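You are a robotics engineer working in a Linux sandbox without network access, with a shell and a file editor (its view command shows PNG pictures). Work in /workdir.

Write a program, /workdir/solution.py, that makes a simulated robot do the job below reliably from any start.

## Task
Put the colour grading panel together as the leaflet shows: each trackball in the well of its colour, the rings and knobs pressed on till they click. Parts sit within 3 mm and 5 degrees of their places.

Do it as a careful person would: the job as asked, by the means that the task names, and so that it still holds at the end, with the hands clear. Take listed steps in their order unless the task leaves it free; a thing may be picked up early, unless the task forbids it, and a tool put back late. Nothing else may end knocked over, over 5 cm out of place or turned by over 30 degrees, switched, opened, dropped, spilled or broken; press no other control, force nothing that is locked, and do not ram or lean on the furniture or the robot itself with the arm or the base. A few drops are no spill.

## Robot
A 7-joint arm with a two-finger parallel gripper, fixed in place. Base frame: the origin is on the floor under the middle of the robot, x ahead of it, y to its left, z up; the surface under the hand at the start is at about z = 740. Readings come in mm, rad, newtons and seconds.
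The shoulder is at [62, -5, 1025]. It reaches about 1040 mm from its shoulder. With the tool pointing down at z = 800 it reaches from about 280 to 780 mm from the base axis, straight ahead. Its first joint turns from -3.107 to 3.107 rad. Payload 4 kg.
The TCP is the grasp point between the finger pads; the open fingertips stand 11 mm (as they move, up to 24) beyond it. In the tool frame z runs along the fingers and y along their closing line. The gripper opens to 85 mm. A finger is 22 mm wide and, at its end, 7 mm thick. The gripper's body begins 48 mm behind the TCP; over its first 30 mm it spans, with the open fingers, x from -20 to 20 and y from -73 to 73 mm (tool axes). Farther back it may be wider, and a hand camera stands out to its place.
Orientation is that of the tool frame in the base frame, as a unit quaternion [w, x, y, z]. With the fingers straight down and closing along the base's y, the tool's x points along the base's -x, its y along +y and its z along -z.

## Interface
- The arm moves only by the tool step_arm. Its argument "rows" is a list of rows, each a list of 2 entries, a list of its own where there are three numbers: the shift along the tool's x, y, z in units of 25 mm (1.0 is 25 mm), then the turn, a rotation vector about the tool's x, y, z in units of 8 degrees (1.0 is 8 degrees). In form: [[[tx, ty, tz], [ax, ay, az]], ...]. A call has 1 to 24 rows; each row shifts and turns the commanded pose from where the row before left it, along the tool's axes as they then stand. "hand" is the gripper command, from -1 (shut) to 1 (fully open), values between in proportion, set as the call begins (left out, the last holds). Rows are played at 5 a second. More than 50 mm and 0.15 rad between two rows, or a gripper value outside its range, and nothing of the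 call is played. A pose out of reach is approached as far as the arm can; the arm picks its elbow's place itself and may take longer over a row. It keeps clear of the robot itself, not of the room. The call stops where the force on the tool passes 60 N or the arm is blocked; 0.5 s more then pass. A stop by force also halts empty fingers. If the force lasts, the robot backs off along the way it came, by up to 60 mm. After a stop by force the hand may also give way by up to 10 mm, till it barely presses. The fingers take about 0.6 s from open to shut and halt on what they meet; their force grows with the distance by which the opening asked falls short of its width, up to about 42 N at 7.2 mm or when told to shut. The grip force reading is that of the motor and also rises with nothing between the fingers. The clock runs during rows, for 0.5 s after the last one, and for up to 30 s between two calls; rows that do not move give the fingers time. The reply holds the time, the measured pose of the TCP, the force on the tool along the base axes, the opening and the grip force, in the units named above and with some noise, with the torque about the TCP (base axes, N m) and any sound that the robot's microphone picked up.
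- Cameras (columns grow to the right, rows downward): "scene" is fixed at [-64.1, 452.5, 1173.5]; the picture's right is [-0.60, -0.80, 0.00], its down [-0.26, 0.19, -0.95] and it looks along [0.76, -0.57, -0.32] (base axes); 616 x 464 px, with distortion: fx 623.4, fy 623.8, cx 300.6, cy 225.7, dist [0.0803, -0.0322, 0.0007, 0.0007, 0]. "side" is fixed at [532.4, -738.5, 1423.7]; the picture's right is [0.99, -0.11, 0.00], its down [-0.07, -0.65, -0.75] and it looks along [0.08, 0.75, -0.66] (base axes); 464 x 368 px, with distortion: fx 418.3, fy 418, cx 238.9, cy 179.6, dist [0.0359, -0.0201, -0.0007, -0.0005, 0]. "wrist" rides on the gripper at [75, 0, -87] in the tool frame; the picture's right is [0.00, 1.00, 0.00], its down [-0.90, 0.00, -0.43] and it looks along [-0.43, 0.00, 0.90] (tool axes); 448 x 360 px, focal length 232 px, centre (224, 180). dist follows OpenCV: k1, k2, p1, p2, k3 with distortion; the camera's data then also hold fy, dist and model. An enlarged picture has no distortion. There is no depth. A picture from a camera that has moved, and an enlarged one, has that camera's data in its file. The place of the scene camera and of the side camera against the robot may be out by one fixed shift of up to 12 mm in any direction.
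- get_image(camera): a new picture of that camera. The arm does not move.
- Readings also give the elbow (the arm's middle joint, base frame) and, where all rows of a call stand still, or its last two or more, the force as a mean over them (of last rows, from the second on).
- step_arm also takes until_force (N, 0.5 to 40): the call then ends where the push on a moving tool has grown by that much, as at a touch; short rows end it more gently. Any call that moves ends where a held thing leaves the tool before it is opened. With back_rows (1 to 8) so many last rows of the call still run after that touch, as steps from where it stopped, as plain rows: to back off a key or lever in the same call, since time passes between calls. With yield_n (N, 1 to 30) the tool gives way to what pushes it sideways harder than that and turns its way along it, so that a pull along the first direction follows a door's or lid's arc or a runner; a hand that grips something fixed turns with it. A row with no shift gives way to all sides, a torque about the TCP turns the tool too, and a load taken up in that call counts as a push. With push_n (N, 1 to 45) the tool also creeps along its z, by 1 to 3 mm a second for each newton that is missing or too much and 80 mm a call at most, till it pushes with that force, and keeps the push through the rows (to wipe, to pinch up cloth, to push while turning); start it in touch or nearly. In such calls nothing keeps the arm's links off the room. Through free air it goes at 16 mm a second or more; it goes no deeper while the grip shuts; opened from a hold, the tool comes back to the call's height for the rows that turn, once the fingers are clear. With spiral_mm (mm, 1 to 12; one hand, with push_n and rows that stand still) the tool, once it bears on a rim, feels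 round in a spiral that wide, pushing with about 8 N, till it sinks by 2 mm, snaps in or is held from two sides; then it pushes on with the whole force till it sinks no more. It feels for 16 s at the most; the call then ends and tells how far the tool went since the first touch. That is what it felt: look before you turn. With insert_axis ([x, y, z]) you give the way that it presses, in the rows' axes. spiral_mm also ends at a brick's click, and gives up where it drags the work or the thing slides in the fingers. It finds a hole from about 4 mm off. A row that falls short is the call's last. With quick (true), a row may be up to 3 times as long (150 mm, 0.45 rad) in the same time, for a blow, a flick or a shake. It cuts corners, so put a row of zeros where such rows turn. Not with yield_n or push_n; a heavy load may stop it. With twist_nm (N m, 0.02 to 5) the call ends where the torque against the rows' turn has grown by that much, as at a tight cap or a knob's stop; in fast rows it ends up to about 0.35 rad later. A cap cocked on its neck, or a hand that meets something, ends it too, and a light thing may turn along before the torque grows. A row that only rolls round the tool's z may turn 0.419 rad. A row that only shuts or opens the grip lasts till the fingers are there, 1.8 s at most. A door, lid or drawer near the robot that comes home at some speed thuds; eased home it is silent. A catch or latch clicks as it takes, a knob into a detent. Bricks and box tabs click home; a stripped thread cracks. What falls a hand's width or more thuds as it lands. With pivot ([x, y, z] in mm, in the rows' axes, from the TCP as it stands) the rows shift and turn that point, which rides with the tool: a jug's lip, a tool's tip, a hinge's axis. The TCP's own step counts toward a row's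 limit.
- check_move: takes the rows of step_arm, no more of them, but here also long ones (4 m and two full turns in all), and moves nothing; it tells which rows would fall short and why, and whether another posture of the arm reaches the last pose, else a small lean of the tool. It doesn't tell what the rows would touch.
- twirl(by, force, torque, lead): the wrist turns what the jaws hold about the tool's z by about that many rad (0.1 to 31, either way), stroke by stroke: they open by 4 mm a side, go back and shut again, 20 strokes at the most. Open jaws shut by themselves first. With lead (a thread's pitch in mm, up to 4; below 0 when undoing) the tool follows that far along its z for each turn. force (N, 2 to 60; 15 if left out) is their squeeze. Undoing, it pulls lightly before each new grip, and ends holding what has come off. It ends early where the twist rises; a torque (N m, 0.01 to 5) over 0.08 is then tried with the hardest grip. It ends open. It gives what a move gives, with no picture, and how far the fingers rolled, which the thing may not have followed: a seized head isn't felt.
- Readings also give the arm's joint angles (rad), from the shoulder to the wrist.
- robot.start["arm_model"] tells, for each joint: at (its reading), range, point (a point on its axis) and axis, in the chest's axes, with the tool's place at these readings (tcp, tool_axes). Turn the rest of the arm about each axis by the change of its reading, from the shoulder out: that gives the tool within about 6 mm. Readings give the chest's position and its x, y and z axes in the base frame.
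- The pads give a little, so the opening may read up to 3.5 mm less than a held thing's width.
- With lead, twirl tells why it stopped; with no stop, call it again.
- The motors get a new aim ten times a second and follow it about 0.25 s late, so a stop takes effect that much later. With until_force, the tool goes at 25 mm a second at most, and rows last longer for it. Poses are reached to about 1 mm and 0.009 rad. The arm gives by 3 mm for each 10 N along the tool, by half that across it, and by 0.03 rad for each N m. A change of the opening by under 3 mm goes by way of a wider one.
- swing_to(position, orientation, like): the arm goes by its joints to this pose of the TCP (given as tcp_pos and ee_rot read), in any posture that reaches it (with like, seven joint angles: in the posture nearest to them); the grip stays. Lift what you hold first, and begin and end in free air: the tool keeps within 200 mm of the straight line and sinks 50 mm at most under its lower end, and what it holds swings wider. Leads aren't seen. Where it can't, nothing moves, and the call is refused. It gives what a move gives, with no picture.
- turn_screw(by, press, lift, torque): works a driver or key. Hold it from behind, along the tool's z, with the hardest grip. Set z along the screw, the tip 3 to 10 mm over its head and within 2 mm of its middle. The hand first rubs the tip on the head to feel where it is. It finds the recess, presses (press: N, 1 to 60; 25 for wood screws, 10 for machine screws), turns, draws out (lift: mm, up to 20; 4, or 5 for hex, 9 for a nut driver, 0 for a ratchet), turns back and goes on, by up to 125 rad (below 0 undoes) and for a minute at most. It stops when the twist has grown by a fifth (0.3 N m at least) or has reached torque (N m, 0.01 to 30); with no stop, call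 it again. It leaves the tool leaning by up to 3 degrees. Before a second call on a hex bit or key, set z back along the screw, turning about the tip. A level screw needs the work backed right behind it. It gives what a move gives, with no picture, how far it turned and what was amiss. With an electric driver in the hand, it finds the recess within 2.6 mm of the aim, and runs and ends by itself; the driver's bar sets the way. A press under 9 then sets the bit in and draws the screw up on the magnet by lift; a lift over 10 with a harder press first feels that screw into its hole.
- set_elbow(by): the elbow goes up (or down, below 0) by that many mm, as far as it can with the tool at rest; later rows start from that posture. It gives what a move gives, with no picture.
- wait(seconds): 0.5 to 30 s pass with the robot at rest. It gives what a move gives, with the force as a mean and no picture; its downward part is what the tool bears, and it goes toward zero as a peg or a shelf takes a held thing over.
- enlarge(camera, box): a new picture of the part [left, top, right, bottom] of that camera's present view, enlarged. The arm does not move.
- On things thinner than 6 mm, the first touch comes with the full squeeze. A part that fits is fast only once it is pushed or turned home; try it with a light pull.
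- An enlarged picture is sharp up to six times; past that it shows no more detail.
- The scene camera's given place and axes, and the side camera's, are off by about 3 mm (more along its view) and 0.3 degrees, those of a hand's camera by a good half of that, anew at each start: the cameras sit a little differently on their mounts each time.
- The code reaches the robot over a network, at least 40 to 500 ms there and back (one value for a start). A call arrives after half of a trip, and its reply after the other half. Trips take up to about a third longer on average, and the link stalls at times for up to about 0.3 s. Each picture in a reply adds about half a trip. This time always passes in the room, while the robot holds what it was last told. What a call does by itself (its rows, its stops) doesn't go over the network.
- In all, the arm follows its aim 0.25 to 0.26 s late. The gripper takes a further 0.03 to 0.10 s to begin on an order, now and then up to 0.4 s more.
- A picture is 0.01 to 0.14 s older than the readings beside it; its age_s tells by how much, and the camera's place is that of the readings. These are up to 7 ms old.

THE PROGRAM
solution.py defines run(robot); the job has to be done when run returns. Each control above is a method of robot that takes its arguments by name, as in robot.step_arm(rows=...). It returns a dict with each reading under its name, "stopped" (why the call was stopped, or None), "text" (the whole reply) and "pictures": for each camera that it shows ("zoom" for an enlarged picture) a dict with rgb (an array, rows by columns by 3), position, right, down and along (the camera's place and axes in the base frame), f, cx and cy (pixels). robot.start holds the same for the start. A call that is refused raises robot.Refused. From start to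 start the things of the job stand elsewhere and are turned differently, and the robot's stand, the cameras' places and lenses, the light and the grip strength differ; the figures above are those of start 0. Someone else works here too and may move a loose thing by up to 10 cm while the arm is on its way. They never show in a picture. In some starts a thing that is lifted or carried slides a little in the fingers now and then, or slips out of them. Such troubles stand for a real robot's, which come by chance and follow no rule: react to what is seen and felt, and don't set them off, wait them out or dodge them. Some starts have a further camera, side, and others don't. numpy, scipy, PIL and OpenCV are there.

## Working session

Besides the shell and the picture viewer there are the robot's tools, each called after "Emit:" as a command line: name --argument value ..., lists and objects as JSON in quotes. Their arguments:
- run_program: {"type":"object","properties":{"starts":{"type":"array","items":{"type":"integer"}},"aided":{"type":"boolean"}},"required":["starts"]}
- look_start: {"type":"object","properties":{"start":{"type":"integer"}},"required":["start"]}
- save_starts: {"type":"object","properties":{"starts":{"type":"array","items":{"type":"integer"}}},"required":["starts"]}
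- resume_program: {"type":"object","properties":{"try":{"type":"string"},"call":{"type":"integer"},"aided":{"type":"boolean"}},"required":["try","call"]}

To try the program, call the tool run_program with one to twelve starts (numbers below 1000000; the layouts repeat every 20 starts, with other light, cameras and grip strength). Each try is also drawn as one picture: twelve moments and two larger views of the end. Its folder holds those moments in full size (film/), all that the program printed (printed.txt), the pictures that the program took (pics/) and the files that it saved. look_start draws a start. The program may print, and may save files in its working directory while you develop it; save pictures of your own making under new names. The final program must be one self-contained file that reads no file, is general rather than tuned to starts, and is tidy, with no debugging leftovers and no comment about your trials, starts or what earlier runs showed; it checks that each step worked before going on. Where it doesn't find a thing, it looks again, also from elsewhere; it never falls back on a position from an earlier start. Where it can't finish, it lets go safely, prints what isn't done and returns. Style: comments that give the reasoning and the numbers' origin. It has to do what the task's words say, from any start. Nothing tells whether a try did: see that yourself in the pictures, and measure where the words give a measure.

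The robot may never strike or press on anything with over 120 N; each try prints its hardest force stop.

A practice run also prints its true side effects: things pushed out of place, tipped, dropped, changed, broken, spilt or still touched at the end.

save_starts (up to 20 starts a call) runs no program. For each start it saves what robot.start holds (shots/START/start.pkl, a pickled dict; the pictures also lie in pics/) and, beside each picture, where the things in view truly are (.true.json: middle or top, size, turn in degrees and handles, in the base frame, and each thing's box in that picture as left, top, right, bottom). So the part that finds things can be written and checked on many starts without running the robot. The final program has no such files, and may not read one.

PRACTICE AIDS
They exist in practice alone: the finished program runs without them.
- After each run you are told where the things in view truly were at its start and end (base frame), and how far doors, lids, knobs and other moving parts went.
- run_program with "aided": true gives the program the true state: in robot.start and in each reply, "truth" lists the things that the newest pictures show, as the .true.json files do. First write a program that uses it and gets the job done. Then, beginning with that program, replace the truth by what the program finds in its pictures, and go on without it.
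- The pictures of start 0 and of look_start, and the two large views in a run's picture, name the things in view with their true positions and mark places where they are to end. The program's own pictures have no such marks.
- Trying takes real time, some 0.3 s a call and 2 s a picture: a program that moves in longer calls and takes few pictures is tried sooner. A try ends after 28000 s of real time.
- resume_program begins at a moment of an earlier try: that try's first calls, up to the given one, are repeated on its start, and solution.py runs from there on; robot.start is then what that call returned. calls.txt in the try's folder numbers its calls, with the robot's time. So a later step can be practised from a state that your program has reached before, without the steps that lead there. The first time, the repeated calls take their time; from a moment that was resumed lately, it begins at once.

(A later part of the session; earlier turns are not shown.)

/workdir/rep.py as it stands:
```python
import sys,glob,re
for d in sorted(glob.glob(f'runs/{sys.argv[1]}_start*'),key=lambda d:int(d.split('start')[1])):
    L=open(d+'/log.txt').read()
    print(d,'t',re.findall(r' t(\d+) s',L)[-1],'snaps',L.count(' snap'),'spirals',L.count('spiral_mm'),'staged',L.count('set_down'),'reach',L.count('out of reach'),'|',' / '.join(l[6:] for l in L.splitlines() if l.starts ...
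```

```bash
cd /workdir && ls && wc -l src/*.py && cat src/h_job.py
```

```text
base.py
build.py
cal.pkl
collect.py
dev.py
e1.py
e2.py
e3.py
e4.py
e5.py
e6.py
e7.py
lay.py
mont.py
pics
rep.py
runs
shots
solution.py
src
start0
t_cal.py
t_close.py
t_col.py
t_dbg.py
t_dbg2.py
t_find.py
t_fing.py
t_geom.py
t_hint.py
t_k.py
t_moves.py
t_plan.py
t_prof.py
t_rest.py
t_shift.py
t_show.py
t_trk.py
t_trk2.py
v
vis.py
z_dev.py
  115 src/a_geom.py
  130 src/b_arm.py
  161 src/c_pic.py
  123 src/d_panel.py
  306 src/e_part.py
  213 src/f_plan.py
   48 src/g_eye.py
  426 src/h_job.py
 1522 total


# ---------------------------------------------------------------- the job

# Speeds in mm per row. A ball that slips out keeps its speed and rolls on, so loads go slowly.
FREE, LOADED, ROLLING, CLOSE = 40, 24, 12, 9


class Job:
    def __init__(self, robot):
        self.arm = Arm(robot)
        self.eye = Eye(robot, self.arm)
        self.panel = None
        self.held = None
        # Where the parts belong, those of these places that are filled, and the parts seen lying about.
        self.places, self.fitted, self.loose = [], [], []

    def room(self, *without):
        """The obstacles, leaving out what lies at these parts: the part itself, or the ball inside a ring."""
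        return Room(self.panel, [part for part in self.loose + self.fitted
                                 if all(length(part.pos - other.pos) > 15 for other in without)])

    def load(self):
        """The held part in the base frame."""
        return self.held.carried(self.arm.pos, self.arm.axes)

    # ------------------------------------------------------------ moving about

    def raised(self, pos, axes):
        """This pose, lifted if need be till the hand and its load pass over everything."""
        points = np.vstack([hand_points(20), self.held.skin()]) if self.held else hand_points(20)
        return vec(*pos[:2], max(pos[2], self.panel.origin[2] + OVERHEAD - (points @ axes[2]).min())), axes

    def detour(self, start, end):
        """A pose to pass through where the straight way would leave the arm's reach."""
        arm, room = self.arm, self.room()

        def ease(*poses):
            return min(arm.ease(*arm.way(a, b, FREE)).min() for a, b in zip(poses, poses[1:]))

        def merit(via):
            pos, axes = via
            return (min(ease(start, via, end), 0.3) - 0.001 * length(pos - middle)
                    - 0.1 * room.in_leaflet(pos + hand_points(20) @ axes.T).max())

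        if ease(start, end) > min(arm.ease(*start), arm.ease(*end), 0.05) - 0.05:
            return []
        middle = (start[0] + end[0]) / 2
        outward = unit((middle - arm.shoulder) * [1, 1, 0])
        attitudes = [attitude(yaw_of(axes), lean) for _, axes in (start, end) for lean in (0, 25)] + [start[1], end[1]]
        return [max((self.raised(middle + out * outward + up * UP, axes)
                     for out in (0, -70, 70, 140) for up in (0, 70) for axes in attitudes), key=merit)]

    def travel(self, pos, axes, opening=None):
        """Up, across and down to a pose in free air."""
        arm = self.arm
        speed = FREE if not self.held else ROLLING if self.held.kind == "ball" else LOADED
        start, end = self.raised(arm.aim, arm.aim_axes), self.raised(pos, axes)
        legs = [(*start, 2 * CLOSE)] if start[0][2] > arm.aim[2] + 1 else []
        legs += [(*pose, speed) for pose in (*self.detour(start, end), end)]
        legs += [(pos, axes, CLOSE)] if end[0][2] > pos[2] + 1 else []
        arrived = arm.follow(*legs, rest=1, opening=opening)
        if not arrived and not arm.reply["stopped"]:
            # The posture has run into a joint's limit. A swing may sag by 50 mm, so it goes that much higher.
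            arm.shift(55 * UP, speed)
            arm.swing(end[0] + 55 * UP, axes)
            arrived = arm.follow((pos, axes, CLOSE), rest=1, opening=opening)
        self.check_hold()
        if not arrived:
            raise Trouble(f"the arm did not get there ({arm.reply['stopped'] or 'out of reach'})")

    def rise(self):
        """Straight up into free air."""
        self.arm.follow((*self.raised(self.arm.aim, self.arm.aim_axes), CLOSE), rest=1)

    def check_hold(self):
        """The pads give by 3.5 mm at most, so fingers that are 6 mm too close together are empty."""
        arm = self.arm
        if self.held and (arm.opening < self.held.width - 6 or "left the tool" in arm.reply["text"]):
            lost, self.held = self.load(), None
            self.search_near(lost)
            raise Trouble(f"the {lost.name} slipped out")

    def view(self, point, distance, half, swivel=0, lean=10):
        """A picture of `half` mm round a point, from this distance, with the fingers opened out of the way."""
        self.travel(*self.eye.pose(point, distance, self.arm.bearing(point) + swivel, lean), opening=85)
        return self.eye.picture(point, half)

    # ------------------------------------------------------------ finding things

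    def find_panel(self):
        """Look down on the table from high up, at one bearing after another, till the panel shows."""
        arm, first = self.arm, self.panel and self.panel.first
        ahead = arm.bearing(first.origin) if first else 0.5 * arm.bearing(arm.pos)
        for bearing, reach in itertools.product(ahead + vec(0, 40, -40, 80, -80), (540, 400)):
            point = vec(*arm.shoulder[:2], TABLE_GUESS) + about_z(bearing) @ vec(reach, 0, 0)
            with suppress(Trouble):
                arm.swing(*self.eye.pose(point, 520, bearing, 10))
                score, panel = spot_panel(self.eye.picture(point, 400))
                if score < 0.3:
                    continue
                self.move_panel(Panel(vec(*panel.origin[:2], first.origin[2]), panel.yaw, first) if first else panel)
                if self.check_panel(self.view(panel.origin, 330, 130), 12):
                    return
        raise Hopeless("the panel is nowhere to be seen")

    def move_panel(self, panel):
        for place in self.places:
            place.pos = panel.world(self.panel.local(place.pos))
        self.panel = panel

    def check_panel(self, picture, doubt):
        """Follow the panel by this picture, for up to about `doubt` mm. False if half its edges are not found."""
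        picture.hide([part.skin() for part in self.fitted + ([self.load()] if self.held else [])])
        panel, support = track(self.panel, picture, doubt)
        if support > 0.5:
            self.move_panel(panel)
        return support > 0.5

    def sweep(self, middle, reach, swivel, lean):
        """Six pictures round `middle`. With a `reach` of 1 they cover the board and a hand's width beyond it."""
        board, bearing = self.panel.board, self.arm.bearing
        across = min((board.yaw, board.yaw + 180), key=lambda yaw: abs(wrap(yaw - bearing(board.origin))))
        for x, y in ((-1, 1), (-1, 0), (-1, -1), (1, -1), (1, 0), (1, 1)):
            point = middle + board.axes @ vec(105 * x, 230 * y, 0) * reach
            yield self.view(point, 380, 145 * reach, wrap(across - bearing(point)) + swivel, lean)

    def survey(self, swivel):
        """Measure the panel and the camera's errors, read the wells' colours and find the parts."""
        # Views turned far against each other tell the camera's errors from the panel's place.
        views = itertools.chain(self.sweep(self.panel.board_middle, 1, swivel, 10), (
            self.view(self.panel.origin, 215, 110, *slant) for slant in ((60, 0), (swivel, 25), (-60, 0))))
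        pictures, poses = zip(*((picture, (self.arm.pos, self.arm.axes)) for picture in views))
        self.eye.align(pictures, poses)
        panel, fix, support = calibrate(self.panel, pictures)
        if support < 0.6:
            raise Trouble("the pictures of the panel do not agree")
        self.panel, self.eye.fix = replace(panel, first=panel), fix
        colours = {"ball": self.panel.colours(pictures), "ring": [""] * 3, "knob": [""] * 4}
        self.places = [Part(kind, self.panel.world(seat + HOME[kind] * UP), colour=colour)
                       for kind in ("ball", "ring", "knob") for seat, colour in zip(SEATS[kind], colours[kind])]
        self.note(pictures, [BOARD_Z])

    def note(self, pictures, levels):
        """Add the parts not yet accounted for that these pictures show."""
        for level, place in itertools.product(levels, {place.name: place for place in self.places}.values()):
            known = self.loose + self.fitted
            missing = sum(p.name == place.name for p in self.places) - sum(p.name == place.name for p in known)
            if missing > 0:
                self.loose += recognise(pictures, self.panel, place.kind, place.colour, missing, known, level)

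    def search_near(self, part):
        """Look for a part that has left its place, from straight above and then from the side."""
        count = len(self.loose)
        for swivel, lean, half in ((0, 10, 135), (50, -10, 170)):
            point = vec(*part.pos[:2], self.panel.origin[2] + BOARD_Z)
            self.note([self.view(point, 330, half, swivel, lean)], [BOARD_Z, 0])
            if len(self.loose) > count:
                return

    def choose(self, place):
        """The part to fit at this place. If none is known, look again, from elsewhere and farther round."""
        def rank(part):
            # What has fallen on the panel goes first, as it may be in the way of the others.
            off_panel = (np.abs(self.panel.local(part.pos)[:2]) > PANEL).any()
            return self.room().threaded(part), off_panel, part.failures, length(part.pos - place.pos)

        board = self.panel.board_middle
        for sweep in ((board, 1, 25, -10), (self.panel.origin, 0.4, 0, 25), (board, 1.4, -25, 10), None):
            parts = [part for part in self.loose if part.name == place.name]
            if parts:
                return min(parts, key=rank)
            if sweep:
                self.note(list(self.sweep(*sweep)), [BOARD_Z, 0])
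        raise Hopeless(f"no {place.name} is to be seen")

    def look_at(self, part):
        """Measure a loose part from close by. It may have been moved since it was last seen."""
        pictures = [self.eye.picture(part.pos, SIZE[part.kind][0] + 24)]
        if part.studied and pictures[0].agreement(part.outline(pictures[0].eye), 2) > 0.5:
            return part
        self.loose.remove(part)
        seen = locate(pictures, part, self.panel, 2.5)
        if seen.support < CONVINCING[part.kind] - 0.08 or not coloured(pictures[0], seen):
            seen = next((other for level in (BOARD_Z, 0) for other in recognise(
                pictures, self.panel, part.kind, part.colour, 1, self.loose + self.fitted, level)), None)
        if seen and seen.kind == "knob" and seen.tilt > 30:
            # Only a slanting view shows which end of a fallen knob has the cap.
            pictures = [self.view(seen.pos, 175, 34, swivel, -20) for swivel in (-45, 45)] + pictures
            seen = locate(pictures, seen, self.panel, 3)
        if not seen or seen.support < 0.35:
            self.search_near(part)
            raise Trouble(f"the {part.name} is no longer where it was")
        self.loose.append(replace(seen, failures=part.failures, studied=len(pictures) > 1))
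        return self.loose[-1]

    def look_at_load(self):
        """Measure the held part anew: it may have slid or tipped in the fingers."""
        arm, expected = self.arm, self.load()
        picture = self.eye.picture(expected.pos, SIZE[expected.kind][0] + 12)
        tried = [sharpen([picture], search(picture, expected, spread, seed), (3, 3, 3, 0.2))
                 for seed, spread in enumerate([(1, 1, 0.03), (2.5, 2.5, 0.1), (4, 4, 0.25)])]
        seen = max(tried, key=lambda part: part.support + picture.agreement(part.outline(picture.eye), 1.5))
        if seen.support > 0.3:
            self.held = replace(seen, pos=(seen.pos - arm.pos) @ arm.axes, axis=seen.axis @ arm.axes)

    def is_home(self, place):
        """Whether a picture from here shows the part within the 3 mm and 5 degrees that the job allows."""
        picture = self.eye.picture(place.pos, SIZE[place.kind][0] + 22)
        if place.kind == "ball":
            # The well centres a ball, so it is enough that its colour shows there.
            return coloured(picture, place)
        seen = sharpen([picture], place, (2, 2, 0.3, 0.05))
        return seen.support > 0.45 and length(seen.pos - place.pos) < 3 and seen.tilt < 5

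    # ------------------------------------------------------------ handling

    def approach(self, part, place):
        """Plan a grip, go over the part and look again, till it is seen where the plan has it."""
        arm, seen_from_here = self.arm, False
        goal = place.lifted(MEETS["ball"]) if place.kind == "ball" else place
        for _ in range(6):
            room = self.room(part, place)
            if room.threaded(part) and seen_from_here:
                raise Hopeless(f"a {part.name} is threaded on a closed handle of the board")
            unsure = room.threaded(part) or part.tilt > 50 and not seen_from_here
            plan = None if unsure else plan_for(arm, room, part, goal)
            if plan and plan.grip:
                pose = self.raised(plan.pick.pos + 30 * UP, plan.pick.axes)
                if length(pose[0] - arm.aim) > 4 or length(turn_of(arm.aim_axes.T @ pose[1])) > 0.1:
                    self.travel(*pose, opening=part.width + 2 * plan.grip.slack)
                if seen_from_here and not part.studied:
                    return part, plan
            elif seen_from_here:
                part.failures += 1
                raise (Trouble if part.failures < 4 else Hopeless)(f"there is no safe grip on the {part.name}")
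            else:
                self.travel(*self.eye.pose(part.pos, 190, arm.bearing(part.pos), 10), opening=85)
            seen = self.look_at(part)
            if seen is part and plan and plan.grip:
                return part, plan
            part, seen_from_here = seen, seen.studied or length(seen.pos - part.pos) < 4
        raise Trouble(f"the {part.name} does not keep still")

    def pick_up(self, part, plan):
        """Lower the fingers round the part, minding any touch, grip it and lift it clear."""
        arm, (_, pos, axes), width = self.arm, plan.pick, part.width
        part.failures += 1
        arm.follow((pos + 42 * UP, axes, 2 * CLOSE), opening=width + 2 * plan.grip.slack)
        if not arm.lower(pos, np.zeros(3), (30, 16, 0), 6) and arm.pos[2] > pos[2] + 3:
            part.studied = False
            raise Trouble(f"the fingers met something beside the {part.name}")
        arm.settle(pos)
        self.loose.remove(part)
        arm.grip(0)
        # The opening may read up to 3.5 mm short, as the pads give.
        if abs(arm.opening - width) > 3.5:
            arm.grip(max(arm.opening, width) + 2 * plan.grip.slack)
            self.search_near(part)
            raise Trouble(f"the fingers missed the {part.name}")
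        # The pads centre the part between them and square it to their faces.
        self.held = replace(part, pos=(part.pos - arm.pos) @ arm.axes * [1, 0, 1],
                            axis=unit(part.axis @ arm.axes * [1, 0, 1]), studied=False)
        # Lift lightly at first: a part that is caught somewhere must not be torn loose.
        for move in (plan.slide + UP, 24 * UP) if plan.slide.any() else (6 * UP,):
            if not arm.shift(move, 5, until_force=12):
                self.check_hold()
                self.let_go()
                raise Trouble(f"the {part.name} is caught")

    def bring(self, goal, height):
        """Carry the load till it is `height` over its goal, with a spin that leaves the fingers room."""
        # If the part has slid up in the fingers, the pose for a goal a little higher has to do.
        for spare in (0, 3, 6):
            _, pos, axes = stance(self.arm, self.room(goal), Grip(0, self.held, 4), goal.lifted(spare))
            if pos is not None:
                return self.travel(pos + (height - spare) * UP, axes)
        raise Trouble(f"the {self.held.name} sits too badly in the fingers")

    def bring_to_seat(self, place, height):
        """Carry the load over its place, then measure both the panel and the load from there."""
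        self.bring(place, height)
        if not self.check_panel(self.eye.picture(self.panel.origin, 150), 5):
            raise Trouble("the panel is no longer where it was")
        self.look_at_load()

    def let_go(self):
        """Open just enough to clear the part, so as not to brush its neighbours, and rise."""
        part = self.load()
        self.arm.grip(part.width + 9)
        self.held = None
        self.loose.append(part)
        self.rise()
        return part

    def set_down(self, goal):
        """Lower the load till it touches the board; one that leans by less than 45 degrees then stands up."""
        self.bring(goal, 10)
        self.arm.shift(-14 * UP, 2, until_force=2.5)
        self.check_hold()
        part = self.let_go()
        if part.tilt < 45:
            part.axis = UP.copy()
        part.pos[2] = self.panel.origin[2] + BOARD_Z + part.depth

    def drop_in(self, place):
        """Lower the held ball till the fingertips touch the collar, and let it drop the rest of the way."""
        release = place.lifted(MEETS["ball"])
        self.bring_to_seat(release, 8)
        self.arm.lower(release.pos, self.held.pos, (2, -10), 3)
        self.check_hold()
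        self.arm.shift(0.5 * UP, 1)
        part = self.let_go()
        if not self.is_home(place):
            raise Trouble(f"the {part.name} is not in its well")
        return part

    def press_on(self, place):
        """Press the held ring or knob on till it clicks: by sight first, and by feel if that misses."""
        arm, meets = self.arm, MEETS[place.kind]
        # A catch takes about 4 N; the harder pushes are for a part that has jammed askew.
        for push in (12, 16, 22):
            clicks = arm.clicks
            self.bring_to_seat(place, 26)
            if self.load().tilt > 6:
                self.bring_to_seat(place, 26)
            # Turn the hand till the part is level, then come down in stages and push 6 mm past home.
            axes = tilt_to(self.load().axis).T @ arm.aim_axes
            arm.follow((place.pos + (meets + 11) * UP - axes @ self.held.pos, axes, 5), until_force=6)
            arm.lower(place.pos, self.held.pos, (meets + 6, meets + 2, -6), 9)
            self.check_hold()
            if arm.clicks == clicks:
                if self.load().pos[2] > place.pos[2] + meets + 5:
                    raise Trouble(f"something is in the way of the {place.name}")
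                arm.shift(2.5 * UP, 2)
                arm.feel(push)
            if arm.clicks > clicks and self.load().pos[2] < place.pos[2] + 3:
                # The arm gives 0.3 mm per newton: take the push off before the fingers open.
                arm.shift(0.3 * arm.force[2] * UP, 2)
                return self.let_go()
            self.check_hold()
            arm.shift((place.pos[2] + meets + 8 - self.load().pos[2]) * UP, 3, until_force=10)
        raise Trouble(f"the {place.name} did not click")

    def put_aside(self):
        """Set the load down on a free spot, upright if that can be done, or else where the hand is."""
        load = self.load()
        for axis, spot in itertools.product((UP, load.axis), self.room().free_spots(load.pos)):
            try:
                return self.set_down(load.stood(spot, axis))
            except Trouble:
                if not self.held:
                    return
        self.arm.shift((self.panel.origin[2] + TABLE_Z - self.load().pos[2]) * UP, 5, until_force=2.5)
        self.let_go()

    def recover(self):
        """Get the hand empty and into free air, and make sure of the panel's place."""
        if self.held:
            self.put_aside()
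        self.rise()
        if not self.check_panel(self.view(self.panel.origin, 330, 130), 12):
            self.find_panel()

    def fit(self, place):
        """Get one part to its place. A fallen knob may take four goes even if none fails; twelve are allowed."""
        upset = False
        for _ in range(12):
            try:
                if upset:
                    self.recover()
                upset = True
                part = self.choose(place)
                # A ball that slipped out over its own well is home already.
                if place.kind != "ball" or length(part.pos - place.pos) > 3:
                    part, plan = self.approach(part, place)
                    self.pick_up(part, plan)
                    if length((plan.goal.pos - place.pos)[:2]) > 1:
                        self.set_down(plan.goal)
                        upset = False
                        continue
                    part = self.drop_in(place) if place.kind == "ball" else self.press_on(place)
                self.loose.remove(part)
                self.fitted.append(place)
                return
            except Hopeless as trouble:
                print(f"Giving up: {trouble}.")
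                break
            except Trouble as trouble:
                print(f"Trying again: {trouble}.")
        if self.held:
            self.put_aside()

    def inspect(self):
        """Look at every fitted part with the hand clear; what two views leave in doubt does not count."""
        doubtful = self.fitted
        for swivel, lean in ((0, 10), (40, -10)):
            if doubtful:
                self.check_panel(self.view(self.panel.origin, 300, 130, swivel, lean), 5)
                doubtful = [place for place in doubtful if not self.is_home(place)]
        self.fitted = [place for place in self.fitted if place not in doubtful]

    def assemble(self):
        """Balls, then rings, then knobs, as on the leaflet."""
        for swivel in (0, 20, -20):
            self.find_panel()
            try:
                self.survey(swivel)
                break
            except Trouble as trouble:
                print(f"Looking again: {trouble}.")
        for place in self.places:
            # A ring would shut its ball out, so it goes only on a well that is filled.
            if place.kind != "ring" or any(length(part.pos - place.pos) < 5 for part in self.fitted):
                self.fit(place)
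        self.inspect()


def run(robot):
    job = Job(robot)
    try:
        job.assemble()
    except Trouble as trouble:
        print(f"Stopping: {trouble}.")
    left = [place.name for place in job.places if place not in job.fitted] if job.places else ["all parts"]
    print(f"Not done: {', '.join(left)}." if left else "The panel is together.")
```

```bash
cd /workdir && cat src/b_arm.py && cat src/z_dev.py && cat rep.py && grep -c pop runs/01*/log.txt | grep -v ':0'
```

```text
# ---------------------------------------------------------------- the arm

STILL = [[0, 0, 0], [0, 0, 0]]


class Arm:
    """Moves in base coordinates. Rows add to the commanded pose, so that pose is tracked as `aim`."""

    def __init__(self, robot):
        self.robot, self.clicks = robot, 0
        self.read(robot.start)
        self.resume()
        model = robot.start["arm_model"]
        joints = np.array(model["point"])
        self.shoulder = joints[1] + robot.start["chest position"]
        self.upper, self.fore = length(joints[3] - joints[1]), length(joints[5] - joints[3])
        self.hand = length(model["tcp"] - joints[5])

    def call(self, control, **arguments):
        try:
            return getattr(self.robot, control)(**arguments)
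        except self.robot.Refused as refusal:
            raise Trouble(f"{control} was refused ({refusal})") from None

    def read(self, reply):
        self.reply = reply
        self.pos = vec(*reply["tcp_pos"])
        self.axes = Rotation.from_quat(np.roll(reply["ee_rot"], -1)).as_matrix()
        self.opening = reply["gripper_width"]
        self.force = vec(*reply.get("mean force", reply["force"]))
        self.clicks += any(word in str(reply.get("heard")) for word in ("snap", "click"))

    def resume(self):
        """After a stop the robot goes on from where it is."""
        self.aim, self.aim_axes = self.pos.copy(), self.axes.copy()

    def bearing(self, point):
        return heading(point - self.shoulder)

    def ease(self, pos, axes):
        """How far the elbow-up posture is inside its limits at this pose; below 0 it is outside.

        The unit is 30 mm of stretch or 15 degrees of a wrist joint; the bounds lie a little inside the
        joints' ranges. The wrist is also kept from straightening, where joints 5 and 7 would spin.
        """
        arm = pos - self.hand * axes[..., 2] - self.shoulder
        span, side = length(arm), unit(np.cross(UP, arm))
        cosine = np.clip((self.fore ** 2 + span ** 2 - self.upper ** 2) / (2 * self.fore * span), -1, 1)[..., None]
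        forearm = cosine * unit(arm) + np.sqrt(1 - cosine ** 2) * np.cross(side, unit(arm))
        hinge, bend = np.cross(forearm, axes[..., 2]), angle(forearm, axes[..., 2])
        stretch = np.minimum(self.upper + self.fore - 8 - span, span - 258)
        wrist = np.min([bend - 10, 112 - bend, 110 - angle(hinge, side), 155 - angle(hinge, -axes[..., 1])], 0)
        return np.minimum(stretch / 30, wrist / 15)

    def swing(self, pos, axes):
        """Go to a pose in free air by the joints, ending elbow up with the wrist joints mid-range."""
        like = [float(np.radians(self.bearing(pos))), 0.5, 0, 1.4, 0, 1.2, 0]
        quat = np.roll(Rotation.from_matrix(axes).as_quat(), 1)
        self.read(self.call("swing_to", position=pos.tolist(), orientation=quat.tolist(), like=like))
        self.resume()

    def way(self, start, end, step):
        """Positions and axes from start to end. The yaw goes the way round that keeps joint 7 off its stop."""
        (p0, r0), (p1, r1) = start, end
        yaw0, yaw1 = (self.bearing(p) + wrap(yaw_of(r) - self.bearing(p)) for p, r in (start, end))
        rest = turn_of(r0.T @ about_z(yaw0 - yaw1) @ r1)
        # A row may turn by 0.15 rad at most.
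        count = int(np.ceil(max(1, length(p1 - p0) / step, (np.radians(abs(yaw1 - yaw0)) + length(rest)) / 0.14)))
        shares = np.arange(1, count + 1) / count
        return p0 + np.outer(shares, p1 - p0), about_z(shares * (yaw1 - yaw0)) @ r0 @ turn(np.outer(shares, rest))

    def follow(self, *legs, rest=0, opening=None, **options):
        """Play legs of (position, axes, mm per row). Returns False if the arm stopped on the way."""
        poses = [(self.aim, self.aim_axes)]
        for pos, axes, step in legs:
            poses += zip(*self.way(poses[-1], (pos, axes), step))
        poses += [poses[-1]] * rest
        # step_arm counts in units of 25 mm and 8 degrees, and takes 24 rows a call.
        rows = [[(r0.T @ (p1 - p0) / 25).tolist(), (np.degrees(turn_of(r0.T @ r1)) / 8).tolist()]
                for (p0, r0), (p1, r1) in zip(poses, poses[1:])]
        if opening is not None:
            options["hand"] = float(np.clip(opening / 42.5 - 1, -1, 1))
        for first in range(0, len(rows), 24):
            self.read(self.call("step_arm", rows=rows[first:first + 24], **options))
            if self.reply["stopped"] or "out of reach" in self.reply["text"]:
                self.resume()
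                if "on the row's line" in str(self.reply["stopped"]):
                    (start, _), (end, self.aim_axes) = poses[0], poses[-1]
                    self.aim = start + unit(end - start) * dot(self.pos - start, unit(end - start))
                return False
        self.aim, self.aim_axes = poses[-1]
        if length(poses[-1][0] - poses[0][0]) > 40:
            # The true commanded pose drifts from the tracked one. Friction errors average out
            # over long moves, so a share of what is left after each is put down to drift.
            self.aim = self.aim + 0.4 * (self.pos - self.aim)
            self.aim_axes = turn(0.5 * turn_of(self.axes @ self.aim_axes.T)) @ self.aim_axes
        return True

    def shift(self, by, step, **options):
        return self.follow((self.aim + by, self.aim_axes, step), **options)

    def grip(self, opening):
        self.follow(rest=2, opening=opening)

    def lower(self, goal, point, heights, force):
        """Bring the tool's `point` down over `goal`, height by height. Returns False at a touch.

        Joint friction holds the tool up to 2 mm to one side, and to the same side for as long as it
        keeps sinking. So each stage takes out most of what the one before has left. Below height 0
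        a touch is due, and short rows make it gentle.
        """
        for height in heights:
            miss = goal + height * UP - self.pos - self.axes @ point
            if not self.shift(miss * [0.8, 0.8, 1], 5 if height >= 0 else 1.5, until_force=force):
                return False
        return True

    def settle(self, goal):
        """Nudge the TCP to within 0.8 mm of `goal`, about the best the arm does, unless something is in the way."""
        for _ in range(3):
            if length(goal - self.pos) < 0.8 or not self.shift(0.75 * (goal - self.pos), 3, until_force=4):
                return

    def feel(self, push):
        """Press down and feel round till the held part sinks in; the spiral finds a hole from 4 mm off."""
        down = (self.aim_axes.T @ -UP).tolist()
        self.read(self.call("step_arm", rows=[STILL] * 3, push_n=push, spiral_mm=4, insert_axis=down))
        self.resume()cat: src/z_dev.py: No such file or directory
```

```bash
cd /workdir && cat z_dev.py build.py rep.py; grep -c pop runs/01*/log.txt | grep -v ':0'; ls runs | tail -30
```

```text
# ---------------------------------------------------------------- practice logging
import pickle as _pk, time as _t, traceback as _tb
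_LOG = open("log.txt", "w")
_PICS = []
_J = [None]
np.set_printoptions(precision=1, suppress=True, linewidth=200)
_print = print
def _log(*a):
    _print(*a, file=_LOG, flush=True)
def print(*a):
    _print(f"[{_J[0].arm.reply['time_s']:.0f}]", *a); _log("PRINT", *a)
FAULTS = False
def _P(p):
    j = _J[0]
    if p is None: return "None"
    return f"{p.name}{j.panel.local(p.pos)} t{p.tilt:.0f} h{heading(p.axis):.0f} s{p.support:.2f}"
class _Proxy:
    def __init__(s, r): s._r = r; s.start = r.start; s.Refused = r.Refused; s.n = 0; s.dropped = []; globals()['_RNG'] = np.random.default_rng(int(r.start['pictures']['wrist']['rgb'].sum()))
    def __getattr__(s, name):
        def call(**k):
            j = _J[0]
            if FAULTS and name == "step_arm" and j.held and len(k["rows"]) > 8 and set(k) == {"rows"} and _RNG.random() < FAULTS * 0.4 ** (j.held.failures - 1) and s.dropped.count(len(j.fitted)) < 1:
                n = int(_RNG.integers(1, len(k["rows"]) - 1)); s.dropped.append(len(j.fitted))
                o = s._r.step_arm(rows=k["rows"][:n]); _log(f"FAULT {j.held.name} at {j.panel.local(vec(*o['tcp_pos']))}")
                s._r.step_arm(rows=k["rows"][n:n + 2], hand=float((j.arm.opening + 14) / 42.5 - 1))
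                o = s._r.step_arm(rows=[STILL] * 2, hand=-1.0); o["stopped"] = "the held thing left the tool"; s.n += 3
            else:
                o = getattr(s._r, name)(**k); s.n += 1
            if name == "enlarge":
                _PICS.append(dict(pic={**o["pictures"]["zoom"], "position": o["pictures"]["zoom"]["position"] - j.eye.offset}, truth=o.get("truth"), pos=j.arm.pos, axes=j.arm.axes, opening=j.arm.opening, held=j.held.__dict__.copy() if j.held else None, call=s.n))
                _log(f"  #{s.n} pic {len(_PICS)-1}")
            else:
                p = vec(*o["tcp_pos"]); p = j.panel.local(p) if j and j.panel else p
                R = Rotation.from_quat(np.roll(o["ee_rot"], -1)).as_matrix()
                opts = {a: (round(b, 2) if isinstance(b, float) else b) for a, b in k.items() if a not in ("rows", "position", "orientation", "like", "insert_axis")}
                extra = o["text"].replace("\n", " ")[:260] if ("spiral_mm" in k or "out of reach" in o["text"]) else (o["stopped"] or "")
                _log(f"  #{s.n} t{o['time_s']:.0f} {name[:5]} {len(k.get('rows', []))} {opts or ''} {p} y{heading(np.cross(UP, R[:, 1])):.0f} l{angle(R[:, 2], -UP):.0f} F{vec(*o['force'])} w{o['gripper_width']} {o.get('heard') or ''} {extra}")
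            return o
        return call
def _wrap(cls, name, show):
    f = getattr(cls, name)
    def g(self, *a, **k):
        before = show(self, a, None, True)
        if before: _log(before)
        r = f(self, *a, **k)
        after = show(self, a, r, False)
        if after: _log(after)
        return r
    setattr(cls, name, g)
def _H(h): return f"held{h.pos} lean{np.degrees(np.arctan2(h.axis[0], -h.axis[2])):.1f} roll{np.degrees(np.arcsin(h.axis[1])):.1f} s{h.support:.2f}"
_wrap(Job, "look_at", lambda s, a, r, b: f"look_at {_P(a[0])}" if b else f" -> {_P(r)}")
_wrap(Job, "look_at_load", lambda s, a, r, b: ("load " if b else " -> ") + _H(s.held))
_wrap(Job, "note", lambda s, a, r, b: None if b else "loose " + "; ".join(_P(p) for p in s.loose))
_wrap(Job, "fit", lambda s, a, r, b: f"===== fit {_P(a[0])}" if b else None)
_wrap(Job, "is_home", lambda s, a, r, b: None if b else f"is_home {r}")
_wrap(Job, "survey", lambda s, a, r, b: None if b else f"panel {s.panel.origin} {s.panel.yaw:.2f} offset {s.eye.offset} fix {s.eye.fix[:3]} {np.degrees(s.eye.fix[3:])}")
for _n in ("set_down", "drop_in", "press_on", "recover", "let_go", "search_near"):
    _wrap(Job, _n, lambda s, a, r, b, n=_n: n if b else None)
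_plan_for = plan_for
def plan_for(arm, room, part, place):
    t = _t.time(); p = _plan_for(arm, room, part, place)
    _log(f"plan {p.cost:.1f}", *((_H(p.grip.held), "slack", p.grip.slack, "slide", p.slide, "pick", _J[0].panel.local(p.pick.pos), "goal", _P(p.goal)) if p.grip else ()), f"{_t.time()-t:.1f}s")
    return p
_spot = spot_panel
def spot_panel(p):
    r = _spot(p); _log("spot", r); return r
_track = track
def track(panel, picture, doubt):
    r = _track(panel, picture, doubt); _log(f"track {r[0].origin - panel.origin} {r[0].yaw - panel.yaw:.2f} s{r[1]:.2f}"); return r
_wrap(Job, "detour", lambda s, a, r, b: f"detour {s.panel.local(r[0][0])}" if r else None)
_init = Job.__init__
def _new(self, robot):
    _J[0] = self; self.panel = self.held = None; _init(self, robot)
Job.__init__ = _new
_run = run
def run(robot):
    try:
        _run(_Proxy(robot))
    except Exception:
        _log(_tb.format_exc()); _print(_tb.format_exc()[-600:])
    finally:
        j = _J[0]
        _pk.dump(dict(pics=_PICS, panel=j.panel and (j.panel.origin, j.panel.yaw), fix=j.eye.fix), open("data.pkl", "wb"))
import glob,sys
s=''.join(open(f).read() for f in sorted(glob.glob('/workdir/src/*.py')))
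if 'dev' in sys.argv: s+=open('/workdir/z_dev.py').read()
if 'faults' in sys.argv: s=s.replace('FAULTS = False','FAULTS = 0.6')
open('/workdir/solution.py','w').write(s); compile(s,'solution.py','exec'); print(len(s.splitlines()),'lines')
import sys,glob,re
for d in sorted(glob.glob(f'runs/{sys.argv[1]}_start*'),key=lambda d:int(d.split('start')[1])):
    L=open(d+'/log.txt').read()
    print(d,'t',re.findall(r' t(\d+) s',L)[-1],'snaps',L.count(' snap'),'spirals',L.count('spiral_mm'),'staged',L.count('set_down'),'reach',L.count('out of reach'),'|',' / '.join(l[6:] for l in L.splitlines() if l.startswith('PRINT'))[:400],'TRACEBACK' if 'Traceback' in L else '')
runs/013_start5/log.txt:1
runs/016_start25/log.txt:1
runs/017_start54/log.txt:1
runs/018_start64/log.txt:1
016_start22
016_start23
016_start25
016_start30
016_start32
016_start35
017_start40
017_start43
017_start44
017_start45
017_start46
017_start48
017_start50
017_start53
017_start54
017_start55
017_start56
017_start57
018_start61
018_start62
018_start63
018_start64
018_start67
018_start69
018_start71
018_start72
018_start73
018_start75
018_start78
018_start79
```

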